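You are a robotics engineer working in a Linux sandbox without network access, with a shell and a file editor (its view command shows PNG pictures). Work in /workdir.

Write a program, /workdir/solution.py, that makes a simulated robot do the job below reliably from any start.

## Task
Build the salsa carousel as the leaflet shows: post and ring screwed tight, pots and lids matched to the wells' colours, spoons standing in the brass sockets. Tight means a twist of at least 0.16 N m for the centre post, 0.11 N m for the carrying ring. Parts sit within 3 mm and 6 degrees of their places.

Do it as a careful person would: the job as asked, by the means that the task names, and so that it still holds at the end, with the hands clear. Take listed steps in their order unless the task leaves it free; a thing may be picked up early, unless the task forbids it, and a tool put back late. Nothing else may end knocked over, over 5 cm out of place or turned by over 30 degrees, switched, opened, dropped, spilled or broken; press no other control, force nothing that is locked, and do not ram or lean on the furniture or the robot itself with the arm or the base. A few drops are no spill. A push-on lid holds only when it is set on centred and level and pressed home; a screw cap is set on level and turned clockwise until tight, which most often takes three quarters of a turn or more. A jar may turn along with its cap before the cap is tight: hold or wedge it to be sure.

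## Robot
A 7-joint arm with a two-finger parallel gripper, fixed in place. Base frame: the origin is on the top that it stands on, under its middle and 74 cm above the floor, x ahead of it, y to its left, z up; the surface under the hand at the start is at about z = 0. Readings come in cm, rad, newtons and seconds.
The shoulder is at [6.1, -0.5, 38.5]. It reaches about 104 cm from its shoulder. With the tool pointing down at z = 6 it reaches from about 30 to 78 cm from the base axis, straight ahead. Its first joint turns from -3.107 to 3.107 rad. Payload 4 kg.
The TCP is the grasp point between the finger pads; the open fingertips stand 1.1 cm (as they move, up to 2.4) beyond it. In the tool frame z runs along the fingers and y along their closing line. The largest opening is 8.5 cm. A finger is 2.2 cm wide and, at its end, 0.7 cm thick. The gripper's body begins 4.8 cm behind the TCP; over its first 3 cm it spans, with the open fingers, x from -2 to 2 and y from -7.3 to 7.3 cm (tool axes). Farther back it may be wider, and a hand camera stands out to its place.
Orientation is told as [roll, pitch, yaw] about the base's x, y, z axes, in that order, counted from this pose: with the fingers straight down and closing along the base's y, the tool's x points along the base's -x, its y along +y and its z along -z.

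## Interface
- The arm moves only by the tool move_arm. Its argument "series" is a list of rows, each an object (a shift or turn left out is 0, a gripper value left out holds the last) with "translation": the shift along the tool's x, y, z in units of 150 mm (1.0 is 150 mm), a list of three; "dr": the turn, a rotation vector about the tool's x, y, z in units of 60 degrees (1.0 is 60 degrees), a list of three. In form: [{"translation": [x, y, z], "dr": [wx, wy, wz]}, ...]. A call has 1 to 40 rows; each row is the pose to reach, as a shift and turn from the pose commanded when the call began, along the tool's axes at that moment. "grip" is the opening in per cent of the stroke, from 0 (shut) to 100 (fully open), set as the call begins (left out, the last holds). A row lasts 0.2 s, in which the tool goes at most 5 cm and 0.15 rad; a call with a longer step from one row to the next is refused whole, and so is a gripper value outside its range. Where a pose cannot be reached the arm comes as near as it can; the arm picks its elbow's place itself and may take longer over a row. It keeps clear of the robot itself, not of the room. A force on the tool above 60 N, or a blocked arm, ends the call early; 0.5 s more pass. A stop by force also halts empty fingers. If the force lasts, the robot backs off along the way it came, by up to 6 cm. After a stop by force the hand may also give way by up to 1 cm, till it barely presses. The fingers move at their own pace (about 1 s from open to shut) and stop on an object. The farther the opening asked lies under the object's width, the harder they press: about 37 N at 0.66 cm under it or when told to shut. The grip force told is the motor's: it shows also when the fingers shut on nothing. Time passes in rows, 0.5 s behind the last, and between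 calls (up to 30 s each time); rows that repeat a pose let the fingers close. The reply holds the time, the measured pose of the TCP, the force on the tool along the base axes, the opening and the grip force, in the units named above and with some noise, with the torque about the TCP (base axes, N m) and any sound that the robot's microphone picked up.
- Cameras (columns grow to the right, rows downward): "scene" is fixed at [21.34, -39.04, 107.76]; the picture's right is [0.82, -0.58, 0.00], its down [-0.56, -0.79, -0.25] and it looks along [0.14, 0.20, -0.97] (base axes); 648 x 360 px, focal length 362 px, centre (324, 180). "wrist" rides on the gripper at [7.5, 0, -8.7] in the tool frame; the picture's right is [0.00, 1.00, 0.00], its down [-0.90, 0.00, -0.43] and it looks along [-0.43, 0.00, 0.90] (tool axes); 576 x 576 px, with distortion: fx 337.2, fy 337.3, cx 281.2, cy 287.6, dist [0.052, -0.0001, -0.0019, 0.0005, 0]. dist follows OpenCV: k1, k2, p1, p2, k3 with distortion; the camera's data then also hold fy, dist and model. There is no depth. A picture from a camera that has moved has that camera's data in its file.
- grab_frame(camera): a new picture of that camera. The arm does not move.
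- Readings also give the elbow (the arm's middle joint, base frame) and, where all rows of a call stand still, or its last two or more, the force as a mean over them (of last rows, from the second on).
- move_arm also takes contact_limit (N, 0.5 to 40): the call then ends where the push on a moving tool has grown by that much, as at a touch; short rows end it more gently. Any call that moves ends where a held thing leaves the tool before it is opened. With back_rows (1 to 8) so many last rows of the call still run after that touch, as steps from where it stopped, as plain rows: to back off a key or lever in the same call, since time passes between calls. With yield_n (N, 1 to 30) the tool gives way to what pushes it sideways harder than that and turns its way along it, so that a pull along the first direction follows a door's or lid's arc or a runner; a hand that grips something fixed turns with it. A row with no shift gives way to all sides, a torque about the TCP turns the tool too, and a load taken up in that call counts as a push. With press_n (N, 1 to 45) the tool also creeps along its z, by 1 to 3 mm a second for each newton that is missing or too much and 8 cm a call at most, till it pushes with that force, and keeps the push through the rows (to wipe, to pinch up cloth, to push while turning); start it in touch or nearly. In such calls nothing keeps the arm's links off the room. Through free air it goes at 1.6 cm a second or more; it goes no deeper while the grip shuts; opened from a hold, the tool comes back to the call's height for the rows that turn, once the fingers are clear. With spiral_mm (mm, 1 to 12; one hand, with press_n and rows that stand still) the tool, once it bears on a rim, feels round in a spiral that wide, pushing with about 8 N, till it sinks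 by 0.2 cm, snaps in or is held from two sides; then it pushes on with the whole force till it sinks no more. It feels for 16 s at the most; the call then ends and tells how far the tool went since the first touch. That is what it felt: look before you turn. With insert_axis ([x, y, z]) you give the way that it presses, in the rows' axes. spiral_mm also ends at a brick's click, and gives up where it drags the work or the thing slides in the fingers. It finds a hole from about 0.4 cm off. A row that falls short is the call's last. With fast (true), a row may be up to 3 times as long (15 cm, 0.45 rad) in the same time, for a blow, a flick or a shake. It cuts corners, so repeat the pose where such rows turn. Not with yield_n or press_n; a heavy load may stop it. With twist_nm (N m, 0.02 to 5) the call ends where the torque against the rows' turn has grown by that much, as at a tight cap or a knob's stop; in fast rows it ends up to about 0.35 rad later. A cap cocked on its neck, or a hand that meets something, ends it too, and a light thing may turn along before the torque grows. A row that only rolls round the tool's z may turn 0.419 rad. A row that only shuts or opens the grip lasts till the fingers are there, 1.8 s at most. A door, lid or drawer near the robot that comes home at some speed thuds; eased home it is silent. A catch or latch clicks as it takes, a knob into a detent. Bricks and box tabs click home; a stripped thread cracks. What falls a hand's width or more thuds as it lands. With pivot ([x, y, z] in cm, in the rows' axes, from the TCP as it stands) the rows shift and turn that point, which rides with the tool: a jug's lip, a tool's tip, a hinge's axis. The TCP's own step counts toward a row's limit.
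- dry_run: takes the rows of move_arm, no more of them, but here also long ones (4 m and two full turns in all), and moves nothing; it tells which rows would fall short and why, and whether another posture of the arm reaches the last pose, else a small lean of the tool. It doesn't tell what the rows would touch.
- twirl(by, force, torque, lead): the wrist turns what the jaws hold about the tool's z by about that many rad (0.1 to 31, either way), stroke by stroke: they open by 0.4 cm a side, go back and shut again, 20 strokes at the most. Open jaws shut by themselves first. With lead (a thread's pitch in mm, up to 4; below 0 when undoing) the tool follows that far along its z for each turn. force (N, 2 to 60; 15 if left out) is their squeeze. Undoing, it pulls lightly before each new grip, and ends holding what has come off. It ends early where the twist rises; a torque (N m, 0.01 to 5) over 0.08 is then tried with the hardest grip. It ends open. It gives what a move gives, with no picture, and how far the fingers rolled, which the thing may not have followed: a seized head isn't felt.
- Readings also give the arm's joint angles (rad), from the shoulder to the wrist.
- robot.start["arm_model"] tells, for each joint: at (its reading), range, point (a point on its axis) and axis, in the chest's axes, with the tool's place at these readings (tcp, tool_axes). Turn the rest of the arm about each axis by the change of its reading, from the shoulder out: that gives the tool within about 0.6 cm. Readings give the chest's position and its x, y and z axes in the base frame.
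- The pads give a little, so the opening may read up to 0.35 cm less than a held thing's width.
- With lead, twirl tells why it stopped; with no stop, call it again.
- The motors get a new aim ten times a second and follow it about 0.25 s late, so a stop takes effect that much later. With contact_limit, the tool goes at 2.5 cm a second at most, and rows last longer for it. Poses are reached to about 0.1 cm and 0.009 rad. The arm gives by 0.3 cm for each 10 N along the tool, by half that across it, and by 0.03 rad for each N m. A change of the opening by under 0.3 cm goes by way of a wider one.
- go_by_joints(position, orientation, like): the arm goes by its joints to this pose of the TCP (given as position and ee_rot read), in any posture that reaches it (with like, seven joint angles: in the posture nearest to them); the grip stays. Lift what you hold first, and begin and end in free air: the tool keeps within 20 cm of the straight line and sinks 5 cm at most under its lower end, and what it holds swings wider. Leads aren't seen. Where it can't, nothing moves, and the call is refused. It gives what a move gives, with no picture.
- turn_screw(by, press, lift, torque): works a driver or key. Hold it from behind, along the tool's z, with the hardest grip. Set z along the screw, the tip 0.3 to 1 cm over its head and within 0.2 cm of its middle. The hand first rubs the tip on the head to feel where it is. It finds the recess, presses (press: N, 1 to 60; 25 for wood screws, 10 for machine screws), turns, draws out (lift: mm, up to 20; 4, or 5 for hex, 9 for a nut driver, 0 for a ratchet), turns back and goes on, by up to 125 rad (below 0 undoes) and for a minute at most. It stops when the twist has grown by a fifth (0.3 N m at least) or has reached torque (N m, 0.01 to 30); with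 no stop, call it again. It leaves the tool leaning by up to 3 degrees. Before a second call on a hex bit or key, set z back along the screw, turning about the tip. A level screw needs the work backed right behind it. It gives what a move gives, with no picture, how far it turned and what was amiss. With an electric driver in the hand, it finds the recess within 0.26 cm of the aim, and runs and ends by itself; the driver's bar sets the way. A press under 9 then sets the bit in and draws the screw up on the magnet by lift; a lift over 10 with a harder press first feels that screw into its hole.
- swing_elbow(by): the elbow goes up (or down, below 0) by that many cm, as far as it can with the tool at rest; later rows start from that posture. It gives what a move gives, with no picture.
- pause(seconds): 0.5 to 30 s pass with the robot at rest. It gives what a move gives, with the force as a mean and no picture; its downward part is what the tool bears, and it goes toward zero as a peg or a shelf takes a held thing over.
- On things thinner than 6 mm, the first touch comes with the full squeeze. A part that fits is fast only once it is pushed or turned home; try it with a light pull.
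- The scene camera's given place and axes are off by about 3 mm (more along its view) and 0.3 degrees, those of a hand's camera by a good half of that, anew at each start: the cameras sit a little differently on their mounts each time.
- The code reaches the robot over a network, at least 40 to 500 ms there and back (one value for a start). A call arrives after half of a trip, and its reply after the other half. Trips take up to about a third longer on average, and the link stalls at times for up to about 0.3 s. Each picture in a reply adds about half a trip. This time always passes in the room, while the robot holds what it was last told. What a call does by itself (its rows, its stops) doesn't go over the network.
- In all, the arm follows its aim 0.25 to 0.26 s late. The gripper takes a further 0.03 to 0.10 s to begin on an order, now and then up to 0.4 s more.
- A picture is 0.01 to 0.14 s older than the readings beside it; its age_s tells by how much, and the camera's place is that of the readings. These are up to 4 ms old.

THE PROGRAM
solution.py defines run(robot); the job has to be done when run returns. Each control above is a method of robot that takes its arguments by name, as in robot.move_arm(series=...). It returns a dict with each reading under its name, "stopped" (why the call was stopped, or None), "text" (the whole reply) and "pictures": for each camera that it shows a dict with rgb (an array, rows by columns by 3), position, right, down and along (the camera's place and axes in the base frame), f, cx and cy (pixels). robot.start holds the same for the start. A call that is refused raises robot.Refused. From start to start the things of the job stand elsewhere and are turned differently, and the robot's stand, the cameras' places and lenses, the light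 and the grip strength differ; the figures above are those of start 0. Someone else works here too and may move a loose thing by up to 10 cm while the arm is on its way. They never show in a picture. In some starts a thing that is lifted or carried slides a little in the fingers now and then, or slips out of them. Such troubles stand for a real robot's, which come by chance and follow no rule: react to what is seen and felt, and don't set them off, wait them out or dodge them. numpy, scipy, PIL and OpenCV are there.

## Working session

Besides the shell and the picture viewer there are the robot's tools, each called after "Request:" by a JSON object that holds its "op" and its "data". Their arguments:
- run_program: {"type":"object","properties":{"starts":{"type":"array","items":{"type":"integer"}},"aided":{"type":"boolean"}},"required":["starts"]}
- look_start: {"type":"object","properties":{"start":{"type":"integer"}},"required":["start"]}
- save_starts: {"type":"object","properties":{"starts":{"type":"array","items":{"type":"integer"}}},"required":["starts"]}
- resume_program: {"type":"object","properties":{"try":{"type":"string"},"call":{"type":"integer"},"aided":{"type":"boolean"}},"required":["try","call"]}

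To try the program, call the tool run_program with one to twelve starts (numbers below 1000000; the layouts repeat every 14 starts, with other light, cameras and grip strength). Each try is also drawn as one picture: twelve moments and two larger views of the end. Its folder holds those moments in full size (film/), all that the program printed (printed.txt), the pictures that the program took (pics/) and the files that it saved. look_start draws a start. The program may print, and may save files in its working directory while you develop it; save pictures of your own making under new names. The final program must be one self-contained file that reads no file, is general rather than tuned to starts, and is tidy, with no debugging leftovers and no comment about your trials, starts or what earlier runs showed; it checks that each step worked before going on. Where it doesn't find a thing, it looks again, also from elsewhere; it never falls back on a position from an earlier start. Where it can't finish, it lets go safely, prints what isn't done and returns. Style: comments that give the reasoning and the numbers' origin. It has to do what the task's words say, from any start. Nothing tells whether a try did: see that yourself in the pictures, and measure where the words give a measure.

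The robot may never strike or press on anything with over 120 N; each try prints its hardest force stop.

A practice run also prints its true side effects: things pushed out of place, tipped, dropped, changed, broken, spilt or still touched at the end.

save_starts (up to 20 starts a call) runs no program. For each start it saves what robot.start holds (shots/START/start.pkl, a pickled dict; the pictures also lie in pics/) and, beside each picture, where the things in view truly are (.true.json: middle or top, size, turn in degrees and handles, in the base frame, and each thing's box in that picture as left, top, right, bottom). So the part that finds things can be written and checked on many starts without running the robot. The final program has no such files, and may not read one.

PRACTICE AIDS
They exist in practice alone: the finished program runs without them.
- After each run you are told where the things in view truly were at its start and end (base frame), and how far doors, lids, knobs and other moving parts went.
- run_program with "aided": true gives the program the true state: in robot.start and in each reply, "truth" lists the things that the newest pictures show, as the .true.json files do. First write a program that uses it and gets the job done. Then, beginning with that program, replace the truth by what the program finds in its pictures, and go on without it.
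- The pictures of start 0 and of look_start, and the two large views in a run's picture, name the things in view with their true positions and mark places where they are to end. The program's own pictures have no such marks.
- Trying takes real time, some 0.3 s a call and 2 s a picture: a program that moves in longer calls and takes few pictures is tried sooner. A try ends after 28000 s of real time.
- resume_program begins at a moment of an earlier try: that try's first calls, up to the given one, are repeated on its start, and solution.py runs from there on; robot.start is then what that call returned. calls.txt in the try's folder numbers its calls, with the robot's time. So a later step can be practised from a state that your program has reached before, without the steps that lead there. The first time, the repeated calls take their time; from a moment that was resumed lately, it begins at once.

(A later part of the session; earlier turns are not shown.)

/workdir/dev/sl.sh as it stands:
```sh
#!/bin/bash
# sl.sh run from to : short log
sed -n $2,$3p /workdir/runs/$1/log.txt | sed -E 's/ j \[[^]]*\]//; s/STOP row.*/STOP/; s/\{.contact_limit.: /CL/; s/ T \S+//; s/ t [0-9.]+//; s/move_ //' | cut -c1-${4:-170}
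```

Request:
{"op": "run_program", "data": {"starts": [2000,2001,2002,2003,2004,2005,2006,2007,2008,2009,2010,2011], "aided": true}}

```text
start 2000: the program ran to its end; ended at 924 s after 529 calls; force stops 0; side effects: none; picture: runs/035_start2000/film.png
truly, at the start (base frame, cm): carousel foot middle [29.7, 26.2, 3.9], turned -25.0 degrees; bearing ring middle [20.7, 41.8, 0.5], turned 90.0 degrees; turntable middle [5.8, 32.2, 1.9], turned 0.0 degrees; salsa pot middle [53.0, 16.0, 2.6], turned 77.0 degrees; pot lid middle [63.1, 21.2, 1.7], turned 93.0 degrees; salsa spoon middle [49.9, 37.9, 6.0], turned 0.0 degrees; salsa pot middle [63.3, 8.4, 2.6], turned 108.0 degrees; pot lid middle [45.3, 31.1, 1.7], turned 88.0 degrees; salsa spoon middle [55.9, 37.9, 6.0], turned 0.0 degrees; salsa pot middle [35.1, 7.4, 2.6], turned 107.0 degrees; pot lid middle [53.4, 29.0, 1.7], turned 84.0 degrees; salsa spoon middle [61.9, 38.0, 6.0], turned 0.0 degrees; centre post middle [27.5, 40.8, 4.8], turned 88.0 degrees; carrying ring middle [35.5, 40.1, 2.7], turned -3.0 degrees; spoon block middle [55.9, 37.9, 1.5], turned 0.0 degrees; salsa carousel leaflet middle [30.9, 56.2, 13.3], turned 1.0 degrees
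truly, at the end (base frame, cm): turntable middle [29.6, 26.2, 4.7], turned -15.0 degrees; salsa pot middle [23.6, 24.6, 6.2], turned -118.0 degrees; pot lid middle [23.6, 24.6, 9.9], turned -117.0 degrees; salsa spoon middle [24.4, 31.4, 9.6], turned -135.0 degrees; salsa pot middle [34.0, 21.8, 6.2], turned 49.0 degrees; pot lid middle [33.9, 21.8, 9.9], turned 103.0 degrees; salsa spoon middle [27.7, 19.0, 9.6], turned -14.0 degrees; salsa pot middle [31.2, 32.1, 6.2], turned 167.0 degrees; pot lid middle [31.1, 32.1, 9.9], turned 128.0 degrees; salsa spoon middle [36.7, 28.1, 9.6], turned 105.0 degrees; centre post middle [29.7, 26.2, 11.3], turned -160.0 degrees; carrying ring middle [29.7, 26.2, 17.7], turned 153.0 degrees; salsa carousel leaflet middle [30.9, 56.2, 13.3], turned 1.0 degrees; spoon block middle [55.8, 38.0, 1.5], turned 0.0 degrees
centre post: tight at 0.23 N m
carrying ring: tight at 0.16 N m
The carousel is built.
calls 529 pics 91 real 763 cpu 48

start 2001: the program ran to its end; ended at 842 s after 529 calls; force stops 0; side effects: none; picture: runs/035_start2001/film.png
truly, at the start (base frame, cm): carousel foot middle [27.9, 27.9, 3.9], turned -5.0 degrees; bearing ring middle [21.0, 41.9, 0.5], turned 93.0 degrees; turntable middle [3.1, 29.3, 1.9], turned -6.0 degrees; salsa pot middle [46.6, 11.3, 2.6], turned 102.0 degrees; pot lid middle [68.1, 30.6, 1.7], turned 109.0 degrees; salsa spoon middle [48.7, 36.2, 6.0], turned 13.0 degrees; salsa pot middle [62.7, 20.6, 2.6], turned 125.0 degrees; pot lid middle [41.7, 26.0, 1.7], turned 91.0 degrees; salsa spoon middle [54.5, 37.6, 6.0], turned 13.0 degrees; salsa pot middle [37.7, 9.5, 2.6], turned 70.0 degrees; pot lid middle [52.4, 21.9, 1.7], turned 123.0 degrees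; salsa spoon middle [60.4, 38.9, 6.0], turned 13.0 degrees; centre post middle [28.3, 42.0, 4.8], turned 89.0 degrees; carrying ring middle [33.8, 42.8, 2.7], turned -11.0 degrees; salsa carousel leaflet middle [24.5, 56.6, 13.3], turned 0.0 degrees; spoon block middle [54.5, 37.6, 1.5], turned 13.0 degrees
truly, at the end (base frame, cm): turntable middle [22.8, 23.7, 4.7], turned -45.0 degrees; salsa pot middle [16.9, 25.4, 6.2], turned -93.0 degrees; pot lid middle [16.8, 25.4, 9.9], turned -27.0 degrees; salsa spoon middle [20.8, 30.8, 9.6], turned -165.0 degrees; salsa pot middle [24.3, 17.8, 6.2], turned 64.0 degrees; pot lid middle [24.3, 17.8, 9.9], turned -13.0 degrees; salsa spoon middle [17.5, 18.6, 9.6], turned -45.0 degrees; salsa pot middle [27.2, 28.2, 6.2], turned 114.0 degrees; pot lid middle [27.1, 28.2, 9.9], turned 137.0 degrees; salsa spoon middle [29.9, 21.7, 9.6], turned 75.0 degrees; centre post middle [22.8, 23.7, 11.3], turned 166.0 degrees; carrying ring middle [22.8, 23.7, 17.7], turned 173.0 degrees; salsa carousel leaflet middle [24.5, 56.6, 13.3], turned 0.0 degrees
bearing ring: the foot is not where it was
centre post: tight at 0.22 N m
carrying ring: tight at 0.15 N m
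The carousel is built.
calls 529 pics 84 real 747 cpu 49

start 2002: the program ran to its end; ended at 906 s after 505 calls; force stops 0; side effects: none; picture: runs/035_start2002/film.png
truly, at the start (base frame, cm): carousel foot middle [36.0, -5.9, 3.9], turned -35.0 degrees; bearing ring middle [42.1, 13.6, 0.5], turned 63.0 degrees; turntable middle [24.0, 18.0, 1.9], turned -42.0 degrees; salsa pot middle [39.2, -31.3, 2.6], turned 49.0 degrees; pot lid middle [56.7, -33.5, 1.7], turned 63.0 degrees; salsa spoon middle [61.5, -8.2, 6.0], turned -19.0 degrees; salsa pot middle [49.7, -40.5, 2.6], turned 15.0 degrees; pot lid middle [51.9, -12.6, 1.7], turned 27.0 degrees; salsa spoon middle [67.1, -10.2, 6.0], turned -19.0 degrees; salsa pot middle [46.3, -21.2, 2.6], turned 41.0 degrees; pot lid middle [59.9, -18.5, 1.7], turned 50.0 degrees; salsa spoon middle [72.8, -12.1, 6.0], turned -19.0 degrees; centre post middle [45.9, 6.9, 4.8], turned 49.0 degrees; carrying ring middle [52.4, 1.5, 2.7], turned -74.0 degrees
truly, at the end (base frame, cm): turntable middle [36.0, -5.8, 4.7], turned -93.0 degrees; salsa pot middle [33.1, -0.2, 6.2], turned -178.0 degrees; pot lid middle [33.2, -0.3, 9.9], turned -164.0 degrees; salsa spoon middle [39.4, -12.4, 9.6], turned 28.0 degrees; pot lid middle [32.7, -11.1, 9.9], turned -65.0 degrees; salsa spoon middle [28.6, -5.4, 9.6], turned -93.0 degrees; salsa pot middle [42.2, -6.0, 6.2], turned 53.0 degrees; pot lid middle [42.3, -6.0, 9.9], turned 67.0 degrees; salsa spoon middle [40.1, 0.4, 9.6], turned 148.0 degrees; centre post middle [36.0, -5.9, 11.3], turned 131.0 degrees; carrying ring middle [36.0, -5.9, 17.7], turned 95.0 degrees; salsa carousel leaflet middle [55.4, 22.5, 13.3], turned -45.0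 degrees; spoon block middle [67.0, -10.1, 1.5], turned -20.0 degrees
centre post: tight at 0.23 N m
carrying ring: tight at 0.15 N m
The carousel is built.
calls 505 pics 77 real 780 cpu 45

start 2003: the program ran to its end; ended at 1079 s after 658 calls; force stops 0; side effects: none; picture: runs/035_start2003/film.png
truly, at the start (base frame, cm): carousel foot middle [29.5, 24.9, 3.9], turned -1.0 degrees; bearing ring middle [20.2, 39.5, 0.5], turned 80.0 degrees; turntable middle [4.2, 32.6, 1.9], turned 6.0 degrees; salsa pot middle [55.6, 18.6, 2.6], turned 74.0 degrees; pot lid middle [64.8, 29.2, 1.7], turned 92.0 degrees; salsa spoon middle [45.1, 36.8, 6.0], turned 3.0 degrees; salsa pot middle [66.1, 16.0, 2.6], turned 88.0 degrees; pot lid middle [44.6, 29.1, 1.7], turned 98.0 degrees; salsa spoon middle [51.1, 37.1, 6.0], turned 3.0 degrees; salsa pot middle [44.6, 19.0, 2.6], turned 53.0 degrees; pot lid middle [56.3, 28.4, 1.7], turned 80.0 degrees; salsa spoon middle [57.0, 37.5, 6.0], turned 3.0 degrees; centre post middle [30.1, 41.4, 4.8], turned 66.0 degrees; carrying ring middle [38.1, 42.4, 2.7], turned 5.0 degrees; spoon block middle [51.1, 37.1, 1.5], turned 3.0 degrees
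truly, at the end (base frame, cm): turntable middle [29.6, 24.9, 4.7], turned -30.0 degrees; salsa pot middle [23.4, 24.9, 6.2], turned -83.0 degrees; pot lid middle [23.5, 25.0, 9.9], turned -164.0 degrees; salsa spoon middle [25.9, 31.3, 9.6], turned -150.0 degrees; salsa pot middle [32.6, 19.6, 6.2], turned -2.0 degrees; pot lid middle [32.6, 19.5, 9.9], turned 83.0 degrees; salsa spoon middle [25.9, 18.6, 9.6], turned -30.0 degrees; salsa pot middle [32.7, 30.2, 6.2], turned 83.0 degrees; pot lid middle [32.8, 30.3, 9.9], turned 110.0 degrees; salsa spoon middle [36.9, 24.9, 9.6], turned 90.0 degrees; centre post middle [29.6, 24.9, 11.3], turned 178.0 degrees; carrying ring middle [29.6, 24.9, 17.7], turned -30.0 degrees; salsa carousel leaflet middle [32.5, 55.6, 13.3], turned 2.0 degrees; spoon block middle [51.0, 37.2, 1.5], turned 3.0 degrees
centre post: tight at 0.22 N m
carrying ring: tight at 0.16 N m
red pot: it does not go into its seat
red pot: it does not go into its seat
red pot: it does not go into its seat
carrying ring: tight at 0.17 N m
The carousel is built.
calls 658 pics 125 real 960 cpu 115

start 2004: the program ran to its end; ended at 911 s after 543 calls; force stops 0; side effects: none; picture: runs/035_start2004/film.png
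truly, at the start (base frame, cm): carousel foot middle [31.6, 23.9, 3.9], turned -6.0 degrees; bearing ring middle [19.7, 40.9, 0.5], turned 88.0 degrees; turntable middle [4.3, 30.2, 1.9], turned -8.0 degrees; salsa pot middle [49.9, 9.3, 2.6], turned 92.0 degrees; pot lid middle [68.7, 28.5, 1.7], turned 118.0 degrees; salsa spoon middle [47.7, 37.8, 6.0], turned 8.0 degrees; salsa pot middle [61.5, 10.4, 2.6], turned 69.0 degrees; pot lid middle [45.9, 28.0, 1.7], turned 93.0 degrees; salsa spoon middle [53.7, 38.6, 6.0], turned 8.0 degrees; salsa pot middle [35.1, 7.3, 2.6], turned 117.0 degrees; pot lid middle [46.4, 19.2, 1.7], turned 81.0 degrees; salsa spoon middle [59.6, 39.4, 6.0], turned 8.0 degrees; centre post middle [28.6, 39.4, 4.8], turned 117.0 degrees; carrying ring middle [40.9, 39.9, 2.7], turned 1.0 degrees; salsa carousel leaflet middle [34.6, 55.5, 13.3], turned 1.0 degrees; spoon block middle [53.7, 38.6, 1.5], turned 8.0 degrees
truly, at the end (base frame, cm): turntable middle [31.6, 23.9, 4.7], turned -44.0 degrees; salsa pot middle [25.5, 25.5, 6.2], turned -117.0 degrees; pot lid middle [25.5, 25.4, 9.9], turned -16.0 degrees; salsa spoon middle [29.6, 31.1, 9.6], turned -164.0 degrees; salsa pot middle [33.3, 17.9, 6.2], turned -21.0 degrees; pot lid middle [33.2, 18.0, 9.9], turned 3.0 degrees; salsa spoon middle [26.3, 18.6, 9.6], turned -44.0 degrees; salsa pot middle [35.9, 28.4, 6.2], turned 133.0 degrees; pot lid middle [35.9, 28.4, 9.9], turned 97.0 degrees; salsa spoon middle [38.7, 22.1, 9.6], turned 75.0 degrees; centre post middle [31.6, 23.9, 11.3], turned -144.0 degrees; carrying ring middle [31.6, 23.9, 17.7], turned 157.0 degrees; salsa carousel leaflet middle [34.6, 55.5, 13.3], turned 1.0 degrees; spoon block middle [53.7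, 38.6, 1.5], turned 8.0 degrees
centre post: tight at 0.22 N m
carrying ring: it does not go into its seat
carrying ring: tight at 0.15 N m
The carousel is built.
calls 543 pics 89 real 763 cpu 52

start 2005: the program ran to its end; ended at 726 s after 485 calls; force stops 0; side effects: none; picture: runs/035_start2005/film.png
truly, at the start (base frame, cm): carousel foot middle [29.0, 24.2, 3.9], turned 4.0 degrees; bearing ring middle [19.2, 38.4, 0.5], turned 101.0 degrees; turntable middle [4.2, 31.5, 1.9], turned -6.0 degrees; salsa pot middle [54.2, 16.3, 2.6], turned 125.0 degrees; pot lid middle [63.9, 23.4, 1.7], turned 65.0 degrees; salsa spoon middle [47.1, 38.9, 6.0], turned -4.0 degrees; salsa pot middle [64.5, 13.6, 2.6], turned 109.0 degrees; pot lid middle [46.1, 29.5, 1.7], turned 81.0 degrees; salsa spoon middle [53.1, 38.5, 6.0], turned -4.0 degrees; salsa pot middle [42.3, 18.4, 2.6], turned 95.0 degrees; pot lid middle [54.5, 29.5, 1.7], turned 90.0 degrees; salsa spoon middle [59.0, 38.1, 6.0], turned -4.0 degrees; centre post middle [30.1, 39.4, 4.8], turned 77.0 degrees; carrying ring middle [39.4, 39.1, 2.7], turned 25.0 degrees
truly, at the end (base frame, cm): turntable middle [29.0, 24.3, 4.7], turned -62.0 degrees; salsa pot middle [23.8, 27.5, 6.2], turned -102.0 degrees; pot lid middle [23.8, 27.5, 9.9], turned -161.0 degrees; salsa spoon middle [35.3, 20.3, 9.6], turned 58.0 degrees; salsa pot middle [28.9, 18.0, 6.2], turned 31.0 degrees; pot lid middle [28.8, 18.1, 9.9], turned -11.0 degrees; salsa spoon middle [22.5, 20.8, 9.6], turned -62.0 degrees; salsa pot middle [34.4, 27.2, 6.2], turned 122.0 degrees; pot lid middle [34.5, 27.2, 9.9], turned 103.0 degrees; salsa spoon middle [29.3, 31.6, 9.6], turned 179.0 degrees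; centre post middle [29.0, 24.2, 11.3], turned 175.0 degrees; carrying ring middle [29.0, 24.2, 17.7], turned 156.0 degrees; salsa carousel leaflet middle [32.6, 55.0, 13.3], turned 0.0 degrees; spoon block middle [53.1, 38.5, 1.5], turned -4.0 degrees
centre post: tight at 0.24 N m
carrying ring: tight at 0.16 N m
The carousel is built.
calls 485 pics 83 real 656 cpu 46

start 2006: the program ran to its end; ended at 821 s after 490 calls; force stops 0; side effects: none; picture: runs/035_start2006/film.png
truly, at the start (base frame, cm): carousel foot middle [30.2, 26.6, 3.9], turned 17.0 degrees; bearing ring middle [19.1, 41.1, 0.5], turned 83.0 degrees; turntable middle [4.9, 27.8, 1.9], turned 2.0 degrees; salsa pot middle [55.5, 18.3, 2.6], turned 61.0 degrees; pot lid middle [65.5, 35.0, 1.7], turned 70.0 degrees; salsa spoon middle [45.8, 38.1, 6.0], turned 8.0 degrees; salsa pot middle [65.4, 21.0, 2.6], turned 95.0 degrees; pot lid middle [46.0, 27.9, 1.7], turned 83.0 degrees; salsa spoon middle [51.8, 39.0, 6.0], turned 8.0 degrees; salsa pot middle [45.6, 19.2, 2.6], turned 76.0 degrees; pot lid middle [54.3, 30.7, 1.7], turned 87.0 degrees; salsa spoon middle [57.7, 39.9, 6.0], turned 8.0 degrees; centre post middle [29.6, 41.6, 4.8], turned 97.0 degrees; carrying ring middle [37.0, 40.7, 2.7], turned -7.0 degrees; salsa carousel leaflet middle [28.8, 56.3, 13.3], turned 2.0 degrees; taco shell middle [-17.0, 39.5, 3.1], turned 0.0 degrees
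truly, at the end (base frame, cm): turntable middle [30.2, 26.5, 4.7], turned -45.0 degrees; salsa pot middle [24.2, 28.2, 6.2], turned -147.0 degrees; pot lid middle [24.3, 28.2, 9.9], turned -53.0 degrees; salsa spoon middle [28.3, 33.7, 9.6], turned -164.0 degrees; salsa pot middle [31.8, 20.6, 6.2], turned 5.0 degrees; pot lid middle [31.7, 20.6, 9.9], turned -22.0 degrees; salsa spoon middle [25.0, 21.4, 9.6], turned -45.0 degrees; salsa pot middle [34.6, 30.9, 6.2], turned 92.0 degrees; pot lid middle [34.6, 30.9, 9.9], turned 117.0 degrees; salsa spoon middle [37.4, 24.6, 9.6], turned 75.0 degrees; centre post middle [30.2, 26.6, 11.3], turned -140.0 degrees; carrying ring middle [30.2, 26.6, 17.7], turned -25.0 degrees; salsa carousel leaflet middle [28.8, 56.3, 13.3], turned 2.0 degrees; spoon block middle [51.7, 39.0, 1.5], turned 9.0 degrees
centre post: tight at 0.22 N m
carrying ring: tight at 0.16 N m
The carousel is built.
calls 490 pics 79 real 757 cpu 49

start 2007: the program ran to its end; ended at 827 s after 491 calls; force stops 0; side effects: none; picture: runs/035_start2007/film.png
truly, at the start (base frame, cm): carousel foot middle [29.0, 24.6, 3.9], turned 3.0 degrees; bearing ring middle [19.5, 41.3, 0.5], turned 85.0 degrees; turntable middle [4.2, 29.6, 1.9], turned 7.0 degrees; salsa pot middle [50.8, 6.9, 2.6], turned 99.0 degrees; pot lid middle [69.0, 29.4, 1.7], turned 79.0 degrees; salsa spoon middle [52.2, 37.9, 6.0], turned 17.0 degrees; salsa pot middle [54.4, 20.5, 2.6], turned 104.0 degrees; pot lid middle [42.6, 23.1, 1.7], turned 88.0 degrees; salsa spoon middle [58.0, 39.7, 6.0], turned 17.0 degrees; salsa pot middle [36.7, 10.0, 2.6], turned 80.0 degrees; pot lid middle [52.1, 29.6, 1.7], turned 109.0 degrees; salsa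 spoon middle [63.7, 41.4, 6.0], turned 17.0 degrees; centre post middle [26.2, 38.2, 4.8], turned 59.0 degrees; carrying ring middle [45.8, 37.8, 2.7], turned -21.0 degrees; salsa carousel leaflet middle [23.7, 55.7, 13.3], turned 0.0 degrees; spoon block middle [58.0, 39.7, 1.5], turned 17.0 degrees
truly, at the end (base frame, cm): turntable middle [29.0, 24.5, 4.7], turned -45.0 degrees; salsa pot middle [23.0, 26.1, 6.2], turned -111.0 degrees; pot lid middle [23.0, 26.1, 9.9], turned -26.0 degrees; salsa spoon middle [27.1, 31.6, 9.6], turned -164.0 degrees; salsa pot middle [30.6, 18.5, 6.2], turned -1.0 degrees; pot lid middle [30.6, 18.5, 9.9], turned -2.0 degrees; salsa spoon middle [23.9, 19.3, 9.6], turned -45.0 degrees; salsa pot middle [33.4, 28.8, 6.2], turned 126.0 degrees; pot lid middle [33.4, 28.9, 9.9], turned -176.0 degrees; salsa spoon middle [36.2, 22.7, 9.6], turned 76.0 degrees; centre post middle [29.0, 24.6, 11.3], turned 156.0 degrees; carrying ring middle [29.0, 24.6, 17.7], turned -25.0 degrees; salsa carousel leaflet middle [23.7, 55.7, 13.3], turned 0.0 degrees
centre post: tight at 0.22 N m
carrying ring: tight at 0.16 N m
The carousel is built.
calls 491 pics 75 real 718 cpu 42

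start 2008: the program ran to its end; ended at 822 s after 508 calls; force stops 0; side effects: none; picture: runs/035_start2008/film.png
truly, at the start (base frame, cm): carousel foot middle [30.5, 23.6, 3.9], turned 3.0 degrees; bearing ring middle [19.6, 37.5, 0.5], turned 112.0 degrees; turntable middle [3.0, 28.2, 1.9], turned 0.0 degrees; salsa pot middle [55.2, 14.1, 2.6], turned 65.0 degrees; pot lid middle [68.3, 31.6, 1.7], turned 88.0 degrees; salsa spoon middle [48.3, 38.1, 6.0], turned 10.0 degrees; salsa pot middle [65.5, 20.5, 2.6], turned 74.0 degrees; pot lid middle [45.8, 22.1, 1.7], turned 93.0 degrees; salsa spoon middle [54.2, 39.1, 6.0], turned 10.0 degrees; salsa pot middle [33.5, 9.4, 2.6], turned 105.0 degrees; pot lid middle [55.4, 27.5, 1.7], turned 90.0 degrees; salsa spoon middle [60.1, 40.1, 6.0], turned 10.0 degrees; centre post middle [18.2, 26.9, 4.8], turned 85.0 degrees; carrying ring middle [39.3, 36.2, 2.7], turned -27.0 degrees
truly, at the end (base frame, cm): turntable middle [30.5, 23.6, 4.7], turned -45.0 degrees; salsa pot middle [24.5, 25.3, 6.2], turned -145.0 degrees; pot lid middle [24.6, 25.3, 9.9], turned -17.0 degrees; salsa spoon middle [28.5, 30.8, 9.6], turned -165.0 degrees; salsa pot middle [32.1, 17.7, 6.2], turned -16.0 degrees; pot lid middle [32.0, 17.7, 9.9], turned -8.0 degrees; salsa spoon middle [25.2, 18.4, 9.6], turned -44.0 degrees; salsa pot middle [34.8, 28.0, 6.2], turned 49.0 degrees; pot lid middle [34.8, 28.0, 9.9], turned 104.0 degrees; salsa spoon middle [37.6, 21.8, 9.6], turned 75.0 degrees; centre post middle [30.5, 23.6, 11.3], turned -180.0 degrees; carrying ring middle [30.5, 23.6, 17.7], turned -25.0 degrees; salsa carousel leaflet middle [39.6, 55.4, 13.3], turned -1.0 degrees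; spoon block middle [54.2, 39.1, 1.5], turned 10.0 degrees
centre post: tight at 0.26 N m
carrying ring: tight at 0.17 N m
The carousel is built.
calls 508 pics 85 real 727 cpu 41

start 2009: the program ran to its end; ended at 854 s after 514 calls; force stops 0; side effects: none; picture: runs/035_start2009/film.png
truly, at the start (base frame, cm): carousel foot middle [28.5, 25.0, 3.9], turned -5.0 degrees; bearing ring middle [21.6, 39.8, 0.5], turned 94.0 degrees; turntable middle [2.9, 31.4, 1.9], turned 20.0 degrees; salsa pot middle [52.6, 13.3, 2.6], turned 86.0 degrees; pot lid middle [67.1, 34.4, 1.7], turned 100.0 degrees; salsa spoon middle [45.7, 40.4, 6.0], turned 2.0 degrees; salsa pot middle [63.3, 17.9, 2.6], turned 121.0 degrees; pot lid middle [45.4, 29.6, 1.7], turned 85.0 degrees; salsa spoon middle [51.7, 40.6, 6.0], turned 2.0 degrees; salsa pot middle [44.4, 14.7, 2.6], turned 105.0 degrees; pot lid middle [57.8, 32.3, 1.7], turned 89.0 degrees; salsa spoon middle [57.7, 40.9, 6.0], turned 2.0 degrees; centre post middle [29.3, 41.4, 4.8], turned 98.0 degrees; carrying ring middle [38.9, 39.7, 2.7], turned -2.0 degrees; spoon block middle [51.7, 40.6, 1.5], turned 2.0 degrees
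truly, at the end (base frame, cm): turntable middle [28.5, 25.0, 4.7], turned -15.0 degrees; salsa pot middle [22.5, 23.4, 6.2], turned -121.0 degrees; pot lid middle [22.6, 23.4, 9.9], turned 11.0 degrees; salsa spoon middle [23.3, 30.2, 9.6], turned -135.0 degrees; salsa pot middle [32.9, 20.6, 6.2], turned 75.0 degrees; pot lid middle [32.9, 20.5, 9.9], turned 25.0 degrees; salsa spoon middle [26.5, 17.9, 9.6], turned -15.0 degrees; salsa pot middle [30.1, 30.8, 6.2], turned 164.0 degrees; pot lid middle [30.1, 30.9, 9.9], turned 134.0 degrees; salsa spoon middle [35.6, 26.8, 9.6], turned 105.0 degrees; centre post middle [28.5, 25.0, 11.3], turned -126.0 degrees; carrying ring middle [28.5, 25.0, 17.7], turned -23.0 degrees; salsa carousel leaflet middle [37.2, 55.3, 13.3], turned 0.0 degrees; spoon block middle [51.7, 40.6, 1.5], turned 2.0 degrees
centre post: tight at 0.21 N m
carrying ring: tight at 0.16 N m
spoon 2: it slipped out of the fingers
The carousel is built.
calls 514 pics 87 real 784 cpu 86

start 2010: the program ran to its end; ended at 786 s after 491 calls; force stops 0; side effects: none; picture: runs/035_start2010/film.png
truly, at the start (base frame, cm): carousel foot middle [29.4, 23.8, 3.9], turned 3.0 degrees; bearing ring middle [19.0, 38.6, 0.5], turned 103.0 degrees; turntable middle [2.3, 32.0, 1.9], turned 5.0 degrees; salsa pot middle [54.3, 14.5, 2.6], turned 107.0 degrees; pot lid middle [64.0, 37.8, 1.7], turned 103.0 degrees; salsa spoon middle [40.9, 36.9, 6.0], turned 6.0 degrees; salsa pot middle [64.0, 17.8, 2.6], turned 103.0 degrees; pot lid middle [45.9, 27.0, 1.7], turned 99.0 degrees; salsa spoon middle [46.9, 37.6, 6.0], turned 6.0 degrees; salsa pot middle [41.9, 8.7, 2.6], turned 110.0 degrees; pot lid middle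 [58.9, 27.8, 1.7], turned 104.0 degrees; salsa spoon middle [52.9, 38.2, 6.0], turned 6.0 degrees; centre post middle [27.8, 41.8, 4.8], turned 92.0 degrees; carrying ring middle [33.2, 37.6, 2.7], turned -2.0 degrees; salsa carousel leaflet middle [29.5, 55.8, 13.3], turned 1.0 degrees; spoon block middle [46.9, 37.6, 1.5], turned 6.0 degrees
truly, at the end (base frame, cm): turntable middle [29.5, 23.8, 4.7], turned -44.0 degrees; salsa pot middle [23.4, 25.3, 6.2], turned -103.0 degrees; pot lid middle [23.5, 25.3, 9.9], turned -15.0 degrees; salsa spoon middle [27.4, 30.9, 9.6], turned -164.0 degrees; salsa pot middle [31.2, 17.9, 6.2], turned 29.0 degrees; pot lid middle [31.2, 18.0, 9.9], turned -2.0 degrees; salsa spoon middle [24.3, 18.5, 9.6], turned -44.0 degrees; salsa pot middle [33.7, 28.2, 6.2], turned 156.0 degrees; pot lid middle [33.7, 28.1, 9.9], turned 120.0 degrees; salsa spoon middle [36.6, 22.0, 9.6], turned 74.0 degrees; centre post middle [29.4, 23.8, 11.3], turned -141.0 degrees; carrying ring middle [29.4, 23.8, 17.7], turned -25.0 degrees; spoon block middle [46.9, 37.6, 1.5], turned 7.0 degrees; salsa carousel leaflet middle [29.5, 55.8, 13.3], turned 1.0 degrees
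centre post: tight at 0.25 N m
carrying ring: tight at 0.15 N m
The carousel is built.
calls 491 pics 75 real 745 cpu 49

start 2011: the program ran to its end; ended at 814 s after 502 calls; force stops 0; side effects: none; picture: runs/035_start2011/film.png
truly, at the start (base frame, cm): carousel foot middle [29.5, 24.7, 3.9], turned -6.0 degrees; bearing ring middle [21.5, 38.8, 0.5], turned 99.0 degrees; turntable middle [4.9, 33.0, 1.9], turned 5.0 degrees; salsa pot middle [53.1, 21.4, 2.6], turned 82.0 degrees; pot lid middle [66.9, 27.9, 1.7], turned 62.0 degrees; salsa spoon middle [50.8, 39.0, 6.0], turned 6.0 degrees; salsa pot middle [62.8, 11.6, 2.6], turned 123.0 degrees; pot lid middle [44.8, 22.3, 1.7], turned 99.0 degrees; salsa spoon middle [56.8, 39.6, 6.0], turned 6.0 degrees; salsa pot middle [34.2, 8.5, 2.6], turned 79.0 degrees; pot lid middle [49.1, 31.0, 1.7], turned 84.0 degrees; salsa spoon middle [62.7, 40.3, 6.0], turned 6.0 degrees; centre post middle [33.5, 42.9, 4.8], turned 99.0 degrees; carrying ring middle [42.1, 39.1, 2.7], turned -35.0 degrees; salsa carousel leaflet middle [32.5, 56.1, 13.3], turned -1.0 degrees; spoon block middle [56.8, 39.6, 1.5], turned 6.0 degrees
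truly, at the end (base frame, cm): turntable middle [29.5, 24.8, 4.7], turned -45.0 degrees; salsa pot middle [23.6, 26.4, 6.2], turned -158.0 degrees; pot lid middle [23.6, 26.3, 9.9], turned 122.0 degrees; salsa spoon middle [27.6, 31.9, 9.6], turned -165.0 degrees; salsa pot middle [31.2, 18.9, 6.2], turned 48.0 degrees; pot lid middle [31.2, 19.0, 9.9], turned -5.0 degrees; salsa spoon middle [24.3, 19.6, 9.6], turned -45.0 degrees; salsa pot middle [33.8, 29.2, 6.2], turned 124.0 degrees; pot lid middle [33.8, 29.2, 9.9], turned 99.0 degrees; salsa spoon middle [36.6, 22.8, 9.6], turned 76.0 degrees; centre post middle [29.5, 24.8, 11.3], turned -118.0 degrees; carrying ring middle [29.5, 24.8, 17.7], turned -21.0 degrees; salsa carousel leaflet middle [32.5, 56.1, 13.3], turned -1.0 degrees; spoon block middle [56.8, 39.7, 1.5], turned 5.0 degrees
turntable: the fingers met something
centre post: tight at 0.23 N m
carrying ring: tight at 0.15 N m
The carousel is built.
calls 502 pics 81 real 783 cpu 88
```

```bash
cd /workdir; n=$(grep -n "TAKE red pot" runs/035_start2003/log.txt | head -1 | cut -d: -f1); sed -n "$n,+230p" runs/035_start2003/log.txt | grep -E -v "^  c " | cut -c1-200 | head -60; grep -n -A14 "^INSPECT" runs/035_start2003/log.txt | grep -v "  c " | cut -c1-200;  grep -n "seated carrying" runs/035_start2003/log.txt | cut -c1-200
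```

```text
TAKE red pot
  confirm red pot  0.89/275  [55.58,18.59,0.0] err [-0.02,-0.01,0.03] tilt 0.0/0  
  confirm red pot  0.71/288  [55.52,18.6,0.0] err [-0.08,0.0,0.03] tilt 0.0/0  
LIFT red pot
SET_IN red pot
  measure_held red pot False 0.77/202  [23.22,24.88,7.3] err [0.04,-0.02,0.13] tilt 0.3/0 hand [0.49,-0.06,4.55][-0.097,0.0,-0.995] 
  confirm turntable  0.94/286  [29.65,24.9,2.8] err [0.05,0.0,0.03] yaw -0.0 tilt 0.0/0  
  measure_held red pot False 0.77/202 0.75/201  [23.53,24.75,7.32] err [0.03,-0.04,0.05] tilt 0.2/0 hand [0.48,-0.06,4.55][-0.096,0.0,-0.995] 
  confirm turntable  0.93/297  [29.64,24.91,2.8] err [0.04,0.01,0.03] yaw -0.1 tilt 0.0/0  
PRINT red pot: it does not go into its seat
RECOVER 
PUT_DOWN red pot
  measure_held red pot False 0.74/201  [23.51,24.93,7.23] err [0.02,-0.07,0.06] tilt 0.2/0 hand [0.48,-0.06,4.55][-0.096,0.0,-0.995] 
LET_GO red pot
LOCATE red pot
  search red pot  0.72/948 0.86/677 0.71/945 (29 fits) worth 0.72 at [22.98,39.93,2.63] tilt 0    
  locate red pot    [22.98,39.93,0.0] err [-0.02,-0.07,0.03] tilt 0.0/0  
  confirm turntable  0.94/624  [29.55,24.89,2.8] err [-0.05,-0.01,0.03] yaw -0.0 tilt 0.0/0  
TAKE red pot
  confirm red pot  0.87/275  [22.98,40.03,0.0] err [-0.02,0.03,0.03] tilt 0.0/0  
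  confirm red pot  0.56/289  [22.92,40.05,0.0] err [-0.08,0.05,0.03] tilt 0.0/0  
LIFT red pot
SET_IN red pot
  measure_held red pot False 0.78/200  [23.22,24.79,7.41] err [0.02,-0.0,0.04] tilt 0.3/0 hand [0.57,-0.06,4.49][-0.103,-0.0,-0.995] 
  confirm turntable  0.93/290  [29.65,24.93,2.8] err [0.05,0.03,0.03] yaw -0.0 tilt 0.0/0  
  measure_held red pot False 0.78/199 0.77/199  [23.46,24.98,7.23] err [0.06,-0.02,0.06] tilt 0.2/0 hand [0.57,-0.06,4.49][-0.103,-0.0,-0.995] 
  confirm turntable  0.93/295  [29.66,24.91,2.8] err [0.06,0.01,0.03] yaw -0.1 tilt 0.0/0  
PRINT red pot: it does not go into its seat
RECOVER 
PUT_DOWN red pot
  measure_held red pot False 0.75/200  [23.48,25.01,7.28] err [0.07,0.01,0.11] tilt 0.3/0 hand [0.57,-0.06,4.5][-0.102,0.0,-0.995] 
LET_GO red pot
LOCATE red pot
  search red pot  0.72/949 0.85/730 0.72/949 (29 fits) worth 0.74 at [22.96,39.94,2.63] tilt 0    
  locate red pot    [22.96,39.94,0.0] err [-0.04,-0.06,0.03] tilt 0.0/0  
  confirm turntable  0.94/649  [29.6,24.89,2.8] err [0.0,-0.01,0.03] yaw -0.0 tilt 0.0/0  
TAKE red pot
  confirm red pot  0.88/276  [22.99,40.0,0.0] err [-0.01,-0.0,0.03] tilt 0.0/0  
  confirm red pot  0.73/295  [22.97,39.99,0.0] err [-0.03,-0.01,0.03] tilt 0.0/0  
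LIFT red pot
SET_IN red pot
  measure_held red pot False 0.75/197  [23.41,24.91,7.28] err [0.02,0.01,0.11] tilt 0.2/0 hand [0.46,-0.07,4.6][-0.103,0.0,-0.995] 
  confirm turntable  0.93/293  [29.65,24.93,2.8] err [0.05,0.03,0.03] yaw -0.0 tilt 0.0/0  
  measure_held red pot False 0.77/197 0.77/197  [23.39,24.96,7.4] err [0.0,-0.04,0.13] tilt 0.3/0 hand [0.47,-0.06,4.6][-0.103,0.0,-0.995] 
  confirm turntable  0.94/295  [29.64,24.92,2.8] err [0.04,0.02,0.03] yaw -0.0 tilt 0.0/0  
PRINT red pot: it does not go into its seat
RECOVER 
PUT_DOWN red pot
  measure_held red pot False 0.75/198  [23.43,25.04,7.38] err [0.03,-0.06,0.11] tilt 0.1/0 hand [0.46,-0.06,4.6][-0.103,0.0,-0.995] 
LET_GO red pot
LOCATE red pot
  search red pot  0.72/944 0.91/411 0.69/945 (29 fits) worth 0.72 at [36.0,11.1,2.63] tilt 0    
  locate red pot    [36.0,11.1,0.0] err [-0.1,-0.0,0.03] tilt 0.0/0  
  confirm turntable  0.95/634  [29.58,24.96,2.8] err [-0.02,0.06,0.03] yaw -0.1 tilt 0.0/0  
TAKE red pot
  confirm red pot  0.82/288  [36.05,11.19,0.0] err [-0.05,0.09,0.03] tilt 0.0/0  
  confirm red pot  0.55/292  [36.02,11.22,0.0] err [-0.08,0.12,0.03] tilt 0.0/0  
LIFT red pot
SET_IN red pot
  measure_held red pot False 0.72/190  [23.62,24.93,7.32] err [0.02,-0.06,0.05] tilt 0.2/0 hand [0.91,-0.06,4.5][-0.201,-0.0,-0.98] 
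804:INSPECT 
814-  confirm turntable  0.86/1473  [29.55,24.92,2.8] err [-0.05,0.02,0.03] yaw -0.1 tilt 0.0/0  
815-  seated turntable True 0.85/1479 0.85/1483 misfit 0.00 off [-0.0,-0.0,0.0] [29.55,24.92,2.8] err [-0.05,0.02,0.03] yaw -0.1 tilt 0.0/0  
816-  seated centre post True 0.84/268 0.82/267 misfit 0.11 off [-0.02,-0.03,0.0] [29.55,24.92,6.5] err [-0.05,0.02,-0.03] tilt 0.0/0  
817-  seated carrying ring False 0.77/466 0.55/465 misfit 0.23 off [-0.02,0.06,0.0] [29.55,24.92,15.0] err [-0.05,0.02,-0.04] yaw -0.7 tilt 0.0/0  
818-  seated yellow lid True 0.85/363 0.76/363 misfit 0.38 off [0.07,-0.09,0.0] [32.66,30.29,8.2] err [-0.14,-0.01,0.01] tilt 0.0/0  
--
901:INSPECT 
911-  confirm turntable  0.86/1470  [29.56,24.93,2.8] err [-0.04,0.03,0.03] yaw -0.1 tilt 0.0/0  
912-  seated turntable True 0.86/1472 0.86/1475 misfit 0.00 off [-0.0,0.0,0.0] [29.56,24.93,2.8] err [-0.04,0.03,0.03] yaw -0.1 tilt 0.0/0  
913-  seated centre post True 0.85/265 0.86/266 misfit 0.11 off [-0.03,-0.02,0.0] [29.56,24.93,6.5] err [-0.04,0.03,-0.03] tilt 0.0/0  
914-  seated carrying ring True 0.75/447 0.63/445 misfit 0.10 off [0.02,0.02,0.0] [29.56,24.93,15.0] err [-0.04,0.03,-0.04] yaw 0.0 tilt 0.0/0  
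915-  seated yellow lid True 0.85/363 0.81/362 misfit 0.35 off [0.07,-0.08,0.0] [32.66,30.3,8.2] err [-0.14,-0.0,0.01] tilt 0.0/0  
325:  seated carrying ring True 0.77/97 misfit 0.32 off [0.09,0.02,-0.01] [29.58,24.95,15.0] err [-0.02,0.05,-0.04] yaw -0.7 tilt 0.0/0  
817:  seated carrying ring False 0.77/466 0.55/465 misfit 0.23 off [-0.02,0.06,0.0] [29.55,24.92,15.0] err [-0.05,0.02,-0.04] yaw -0.7 tilt 0.0/0  
889:  seated carrying ring False 0.73/86 misfit 1.67 off [-0.2,0.02,0.02] [29.55,24.93,15.0] err [-0.05,0.03,-0.04] yaw 0.0 tilt 0.0/0  
900:  seated carrying ring True 0.77/406 0.60/404 misfit 0.14 off [-0.02,0.04,0.0] [29.54,24.92,15.0] err [-0.06,0.02,-0.04] yaw 0.0 tilt 0.0/0  
914:  seated carrying ring True 0.75/447 0.63/445 misfit 0.10 off [0.02,0.02,0.0] [29.56,24.93,15.0] err [-0.04,0.03,-0.04] yaw 0.0 tilt 0.0/0  
```

```bash
cd /workdir; n=$(grep -n "TAKE carrying" runs/035_start2004/log.txt | head -1 | cut -d: -f1); dev/sl.sh 035_start2004 $n $((n+48)); n=$(grep -n "TAKE turntable" runs/035_start2011/log.txt | head -1 | cut -d: -f1); dev/sl.sh 035_start2011 $n $((n+12))
```

```text
TAKE carrying ring
  c 167 1 {'grip': 28.2} [31.64,24.01,19.71] [0.0,-0.0,-2.41] F [-0.1,-0.0,0.1] w 2.42  
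  c 168 1  [31.65,24.01,19.92] [0.0,0.0,-2.41] F [0.3,0.4,0.7] w 2.42  
  c 169 swing 0 {'by': 7.6} [31.61,23.98,19.92] [0.0,0.0,-2.41] F [0.4,0.3,0.0] w 2.42  
  c 170 22  [40.82,39.91,14.81] [-0.0,0.0,0.02] F [-0.5,-0.7,-1.1] w 2.42  
  c 171 2  [40.9,39.88,11.14] [-0.0,0.0,0.02] F [-0.7,0.1,0.3] w 2.42  
  c 172 look
  confirm carrying ring  0.82/105  [40.93,39.91,0.0] err [0.03,0.01,-0.04] yaw 0.6 tilt 0.0/0  
  c 173 2  [40.8,39.98,7.71] [-0.0,0.0,0.03] F [-0.3,-0.7,0.4] w 2.42  
  c 174 2 CL4} [40.79,39.94,4.12] [-0.0,0.0,0.03] F [0.7,-0.7,-0.6] w 2.42  
  c 175 look
  confirm carrying ring  0.83/94  [40.97,39.94,0.0] err [0.07,0.04,-0.04] yaw 0.0 tilt 0.0/0  
  c 176 1  [40.83,39.97,4.17] [-0.0,0.0,0.02] F [0.2,-0.1,-0.7] w 2.42  
  c 177 1  [41.01,39.95,4.31] [-0.0,0.0,0.02] F [-0.6,0.0,0.2] w 2.42  
  c 178 1 {'grip': 0.0} [41.0,39.95,4.29] [-0.0,0.0,0.02] F [0.1,-0.2,0.2] w 0.6  
LIFT carrying ring
  c 179 1  [40.95,39.9,5.09] [-0.0,0.0,0.02] F [0.2,0.4,-0.4] w 0.6  
SET_IN carrying ring
  c 180 1  [41.01,39.89,7.29] [0.0,0.0,0.02] F [-0.3,0.4,-0.2] w 0.59  
  c 181 11  [31.57,23.9,23.31] [0.0,0.0,-0.52] F [-0.1,-0.6,0.5] w 0.59  
  c 182 look
  measure_held carrying ring False 0.86/21  [31.51,23.98,19.08] err [-0.29,0.16,0.84] yaw 0.0 tilt 0.3/0 BIG hand [0.06,0.05,4.27][-0.001,0.0,-1.0] 
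  confirm turntable  0.97/721  [31.54,23.9,2.8] err [0.04,0.0,0.03] yaw -0.0 tilt 0.0/0  
  c 183 2 CL5} [31.57,23.89,21.11] [0.0,0.0,-0.52] F [-0.4,0.5,1.2] w 0.59 STOP
  c 184 3  [31.63,23.82,23.3] [0.0,0.0,-0.52] F [-0.2,0.9,-0.5] w 0.59  
  c 185 look
  measure_held carrying ring False 0.81/21 0.96/22  [31.75,23.85,18.76] err [-0.23,0.17,0.52] yaw 0.0 tilt 1.6/0 hand [-0.1,0.07,4.56][0.03,-0.0,-1.0] 
  confirm turntable  0.97/722  [31.56,23.93,2.8] err [0.06,0.03,0.03] yaw -0.0 tilt 0.0/0  
  c 186 1 CL5} [31.61,23.75,21.13] [0.0,0.03,-0.52] F [0.5,0.4,-1.2] w 0.59  
  c 187 1  [31.6,23.74,21.08] [0.0,0.03,-0.52] F [-0.2,-0.5,-0.8] w 0.59  
  c 188 1  [31.53,23.83,21.11] [0.0,0.03,-0.52] F [-0.3,-0.2,0.0] w 0.59  
  c 189 5 CL5} [31.52,23.87,21.09] [0.0,0.03,-0.52] F [0.2,-0.1,0.4] w 0.59 STOP
  c 190 4  [31.57,23.9,23.65] [0.0,0.03,-0.52] F [0.3,0.1,-0.3] w 0.59  
PRINT carrying ring: it does not go into its seat
RECOVER 
PUT_DOWN carrying ring
  c 191 look
  measure_held carrying ring False 0.87/22  [31.55,23.96,19.13] err [-0.26,0.16,0.49] yaw -0.0 tilt 0.2/2 BIG hand [-0.09,0.06,4.55][0.03,-0.0,-1.0] 
  c 192 13  [28.03,37.91,8.2] [-0.0,0.03,-0.39] F [0.1,0.2,-0.1] w 0.59  
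  c 193 1  [27.98,37.95,7.46] [0.0,0.03,-0.39] F [-0.1,1.3,-0.7] w 0.59  
  c 194 12 CL4} [28.02,37.91,5.11] [0.0,0.03,-0.39] F [0.2,-0.1,1.3] w 0.59 STOP
LET_GO carrying ring
  c 195 1 {'grip': 18.7} [27.99,37.92,5.1] [0.0,0.03,-0.39] F [-0.1,-0.2,0.1] w 1.6  
  c 196 3  [28.28,37.86,11.16] [0.0,0.03,-0.39] F [-0.6,-0.2,-1.0] w 1.6  
LOCATE carrying ring
  c 197 5  [28.27,37.83,21.54] [0.0,0.03,-0.39] F [0.2,1.3,-0.1] w 1.6  
  c 198 swing 0 {'by': 4.6} [28.25,37.85,21.49] [0.0,0.03,-0.39] F [0.4,0.7,0.0] w 1.6  
  c 199 5  [25.37,37.61,23.95] [0.0,0.0,0.17] F [0.2,0.8,-0.1] w 1.6  
  c 200 look
TAKE turntable
  c 55 1 {'grip': 62.4} [27.62,24.78,23.93] [0.0,0.0,-0.07] F [-0.2,-0.1,-0.1] w 5.3  
  c 56 13  [4.78,33.07,14.77] [-0.0,0.0,-1.48] F [0.8,-0.4,-1.1] w 5.3  
  c 57 2  [4.78,33.0,11.21] [-0.0,-0.0,-1.48] F [-0.7,-0.4,0.3] w 5.3  
  c 58 look
  confirm turntable  0.86/796  [4.86,32.97,0.0] err [-0.04,-0.03,0.03] yaw 0.0 tilt 0.0/0  
  c 59 2  [4.99,33.03,7.63] [-0.0,-0.0,-1.48] F [0.0,-0.6,-0.5] w 5.3  
  c 60 2 CL4} [4.92,33.03,5.82] [-0.0,0.0,-1.48] F [-0.6,0.3,1.0] w 5.3 STOP
PRINT turntable: the fingers met something
RECOVER 
  c 61 1 {'grip': 74.1} [4.92,33.02,5.81] [-0.0,0.0,-1.48] F [0.0,-0.1,0.2] w 6.27  
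  c 62 3  [4.94,33.09,12.01] [-0.0,0.0,-1.48] F [-0.1,-0.2,-0.6] w 6.27  
LOCATE turntable
```

```bash
cd /workdir; n=$(grep -n "SET_IN red pot" runs/035_start2003/log.txt | head -1 | cut -d: -f1); sed -n "$n,+16p" runs/035_start2003/log.txt | cut -c1-330; for n in $(grep -n "SET_IN red pot" runs/035_start2003/log.txt | tail -n 3 | cut -d: -f1); do sed -n "$n,+16p" runs/035_start2003/log.txt | grep STOP | cut -c1-150; done; grep -A12 "SET_IN red pot" runs/032_start89/log.txt | grep STOP | cut -c1-150; grep -m3 -A3 "locate turntable" runs/035_start2011/log.txt | cut -c1-150; for r in runs/035_*; do grep -A12 -E "SET_IN .* pot" $r/log.txt | grep STOP | sed -E 's/.*5\} (\S+ \S+).*/\1/' | tr '\n' ' '; echo $r; done
```

```text
SET_IN red pot
  c 291 move_ 1  [55.52,18.52,7.59] [-0.0,-0.09,-2.88] F [-0.3,0.4,-1.3] T 0.03 w 5.98 j [-0.0,0.0,0.8,-0.1] t 473.6  
  c 292 move_ 15  [37.11,17.14,14.78] [-0.0,-0.03,-1.3] F [0.1,-0.7,-0.8] T 0.02 w 5.98 j [-0.4,0.5,0.5,0.8] t 477.2  
  c 293 move_ 15  [23.32,25.02,16.49] [0.0,-0.1,0.26] F [0.3,-0.6,-0.5] T 0.0 w 5.98 j [-0.7,1.0,0.5,1.4] t 480.8  
  c 294 move_ 2  [23.29,24.96,11.86] [-0.0,-0.09,0.26] F [0.1,-1.9,-0.6] T -0.03 w 5.98 j [-0.5,1.3,0.4,1.1] t 481.8  
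  c 295 look
  measure_held red pot False 0.77/202  [23.22,24.88,7.3] err [0.04,-0.02,0.13] tilt 0.3/0 hand [0.49,-0.06,4.55][-0.097,0.0,-0.995] 
  confirm turntable  0.94/286  [29.65,24.9,2.8] err [0.05,0.0,0.03] yaw -0.0 tilt 0.0/0  
  c 296 move_ 2 {'contact_limit': 5} [23.48,25.02,10.03] [-0.0,-0.1,0.26] F [-0.2,-0.1,-0.2] T -0.03 w 5.98 j [-0.4,1.5,0.3,0.9] t 483.9 STOP row 2: the force on the tool changed by as much as was asked; the commanded pose now lies on the ro 
  c 297 move_ 3  [23.56,24.81,11.91] [-0.0,-0.1,0.26] F [0.0,-0.3,-0.7] T -0.03 w 5.98 j [-0.5,1.3,0.4,1.1] t 485.1  
  c 298 look
  measure_held red pot False 0.77/202 0.75/201  [23.53,24.75,7.32] err [0.03,-0.04,0.05] tilt 0.2/0 hand [0.48,-0.06,4.55][-0.096,0.0,-0.995] 
  confirm turntable  0.93/297  [29.64,24.91,2.8] err [0.04,0.01,0.03] yaw -0.1 tilt 0.0/0  
  c 299 move_ 2 {'contact_limit': 5} [23.57,25.06,10.3] [-0.01,-0.1,0.26] F [0.2,0.7,-0.2] T 0.0 w 5.98 j [-0.4,1.5,0.3,0.9] t 487.1 STOP row 2: the force on the tool changed by as much as was asked; the commanded pose now lies on the ro 
  c 300 move_ 2  [23.53,24.97,11.79] [0.0,-0.09,0.26] F [0.8,-0.2,-0.6] T -0.01 w 5.98 j [-0.5,1.3,0.4,1.1] t 488.1  
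PRINT red pot: it does not go into its seat
RECOVER 
  c 333 move_ 2 {'contact_limit': 5} [23.41,25.06,9.68] [-0.0,-0.11,0.26] F [0.0,0.7,-1.0] T 0.02 w 6.02 j [0.1,0.9,0.0,1.4] t 554.6 STOP row 2: the f
  c 336 move_ 2 {'contact_limit': 5} [23.52,25.02,10.0] [-0.0,-0.11,0.26] F [-0.4,0.0,-0.9] T -0.02 w 6.02 j [0.1,0.9,0.0,1.4] t 557.8 STOP row 2: the
  c 370 move_ 2 {'contact_limit': 5} [23.42,25.02,9.8] [0.0,-0.1,0.26] F [0.0,-0.3,0.2] T -0.02 w 5.91 j [0.1,0.9,0.0,1.4] t 622.6 STOP row 2: the for
  c 373 move_ 2 {'contact_limit': 5} [23.37,25.07,9.62] [0.0,-0.11,0.26] F [-1.1,-0.4,0.3] T -0.02 w 5.91 j [0.1,1.0,-0.0,1.4] t 626.1 STOP row 2: the
  c 412 move_ 5 {'contact_limit': 5} [23.35,24.9,8.23] [0.0,-0.2,-0.52] F [-0.1,0.2,0.8] T -0.04 w 5.89 j [-0.2,1.3,0.4,0.2] t 692.2 STOP row 5: the f
  c 360 move_ 2 {'contact_limit': 5} [16.23,22.15,9.92] [0.0,-0.0,-0.0] F [1.0,-2.6,0.6] T -0.14 w 5.96 j [0.1,1.2,-0.1,0.8] t 616.8 STOP row 2: the f
  c 401 move_ 5 {'contact_limit': 5} [16.02,22.22,8.31] [-0.0,-0.0,-0.26] F [0.2,0.4,1.0] T 0.0 w 5.99 j [0.1,0.7,-0.1,1.1] t 692.1 STOP row 5: the fo
  locate turntable    [0.74,39.91,0.0] err [-0.06,0.01,0.03] yaw -0.1 tilt 0.0/0  
  c 73 move_ 13  [27.72,26.42,23.84] [0.0,0.0,-0.67] F [0.3,-1.0,-1.4] T 0.0 w 6.27 j [-0.4,0.2,0.7,1.4] t 164.6  
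  c 74 look
  confirm foot  0.97/201  [29.53,24.76,0.0] err [0.03,0.06,0.0] tilt 0.0/0  
[31.18,32.1,8.16] [0.0,-0.11,-1.84] [23.78,24.52,8.21] [0.0,-0.1,0.0] [33.89,21.98,8.2] [-0.0,-0.2,2.36] runs/035_start2000
[27.13,28.22,8.18] [0.0,-0.09,-2.1] [16.89,25.34,8.19] [0.0,-0.19,-0.01] [24.31,17.81,8.22] [0.0,-0.1,2.35] runs/035_start2001
[42.16,-5.84,8.14] [0.0,-0.1,2.86] [33.03,-0.28,8.19] [0.0,-0.2,-1.59] [32.94,-11.08,8.21] [0.0,-0.09,1.29] runs/035_start2002
[32.7,30.2,8.07] [0.0,-0.1,-2.09] [23.48,25.02,10.03] [-0.0,-0.1,0.26] [23.41,25.06,9.68] [-0.0,-0.11,0.26] [23.52,25.02,10.0] [-0.0,-0.11,0.26] [23.42,25.02,9.8] [0.0,-0.1,0.26] [23.37,25.07,9.62] [0.0,-0.11,0.26] [23.35,24.9,8.23] [0.0,-0.2,-0.52] [32.61,19.75,8.23] [-0.0,-0.1,1.83] runs/035_start2003
[35.96,28.41,8.16] [0.0,-0.1,-2.62] [25.56,25.56,8.28] [0.0,-0.19,-0.26] [33.23,17.88,8.25] [0.0,-0.1,1.83] runs/035_start2004
[34.29,27.34,8.11] [-0.0,-0.11,-2.62] [23.67,27.45,8.23] [-0.0,-0.19,-0.52] [29.01,18.06,8.22] [-0.0,-0.1,2.09] runs/035_start2005
[34.63,30.91,8.18] [0.0,-0.1,-2.35] [24.17,28.21,8.21] [0.0,-0.19,-0.27] [31.79,20.58,8.23] [0.0,-0.1,1.83] runs/035_start2006
[33.36,28.77,8.2] [0.0,-0.1,-2.09] [23.01,26.04,8.15] [0.0,-0.19,-0.27] [30.55,18.57,8.17] [0.0,-0.1,1.83] runs/035_start2007
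[34.82,27.99,8.21] [0.0,-0.1,-2.62] [24.47,25.28,8.25] [0.0,-0.2,-0.25] [31.98,17.72,8.29] [-0.0,-0.1,1.83] runs/035_start2008
[30.13,30.82,8.2] [0.0,-0.1,-1.84] [22.51,23.4,8.24] [0.0,-0.1,-0.26] [32.81,20.67,8.15] [-0.0,-0.19,2.61] runs/035_start2009
[33.72,27.96,8.19] [0.0,-0.1,-2.1] [23.56,25.37,8.22] [0.0,-0.19,-0.27] [31.04,17.96,8.27] [-0.0,-0.1,2.09] runs/035_start2010
[33.87,29.17,8.2] [-0.0,-0.1,-2.09] [23.57,26.57,8.15] [-0.0,-0.2,-0.53] [31.14,18.96,8.15] [-0.0,-0.1,2.09] runs/035_start2011
```

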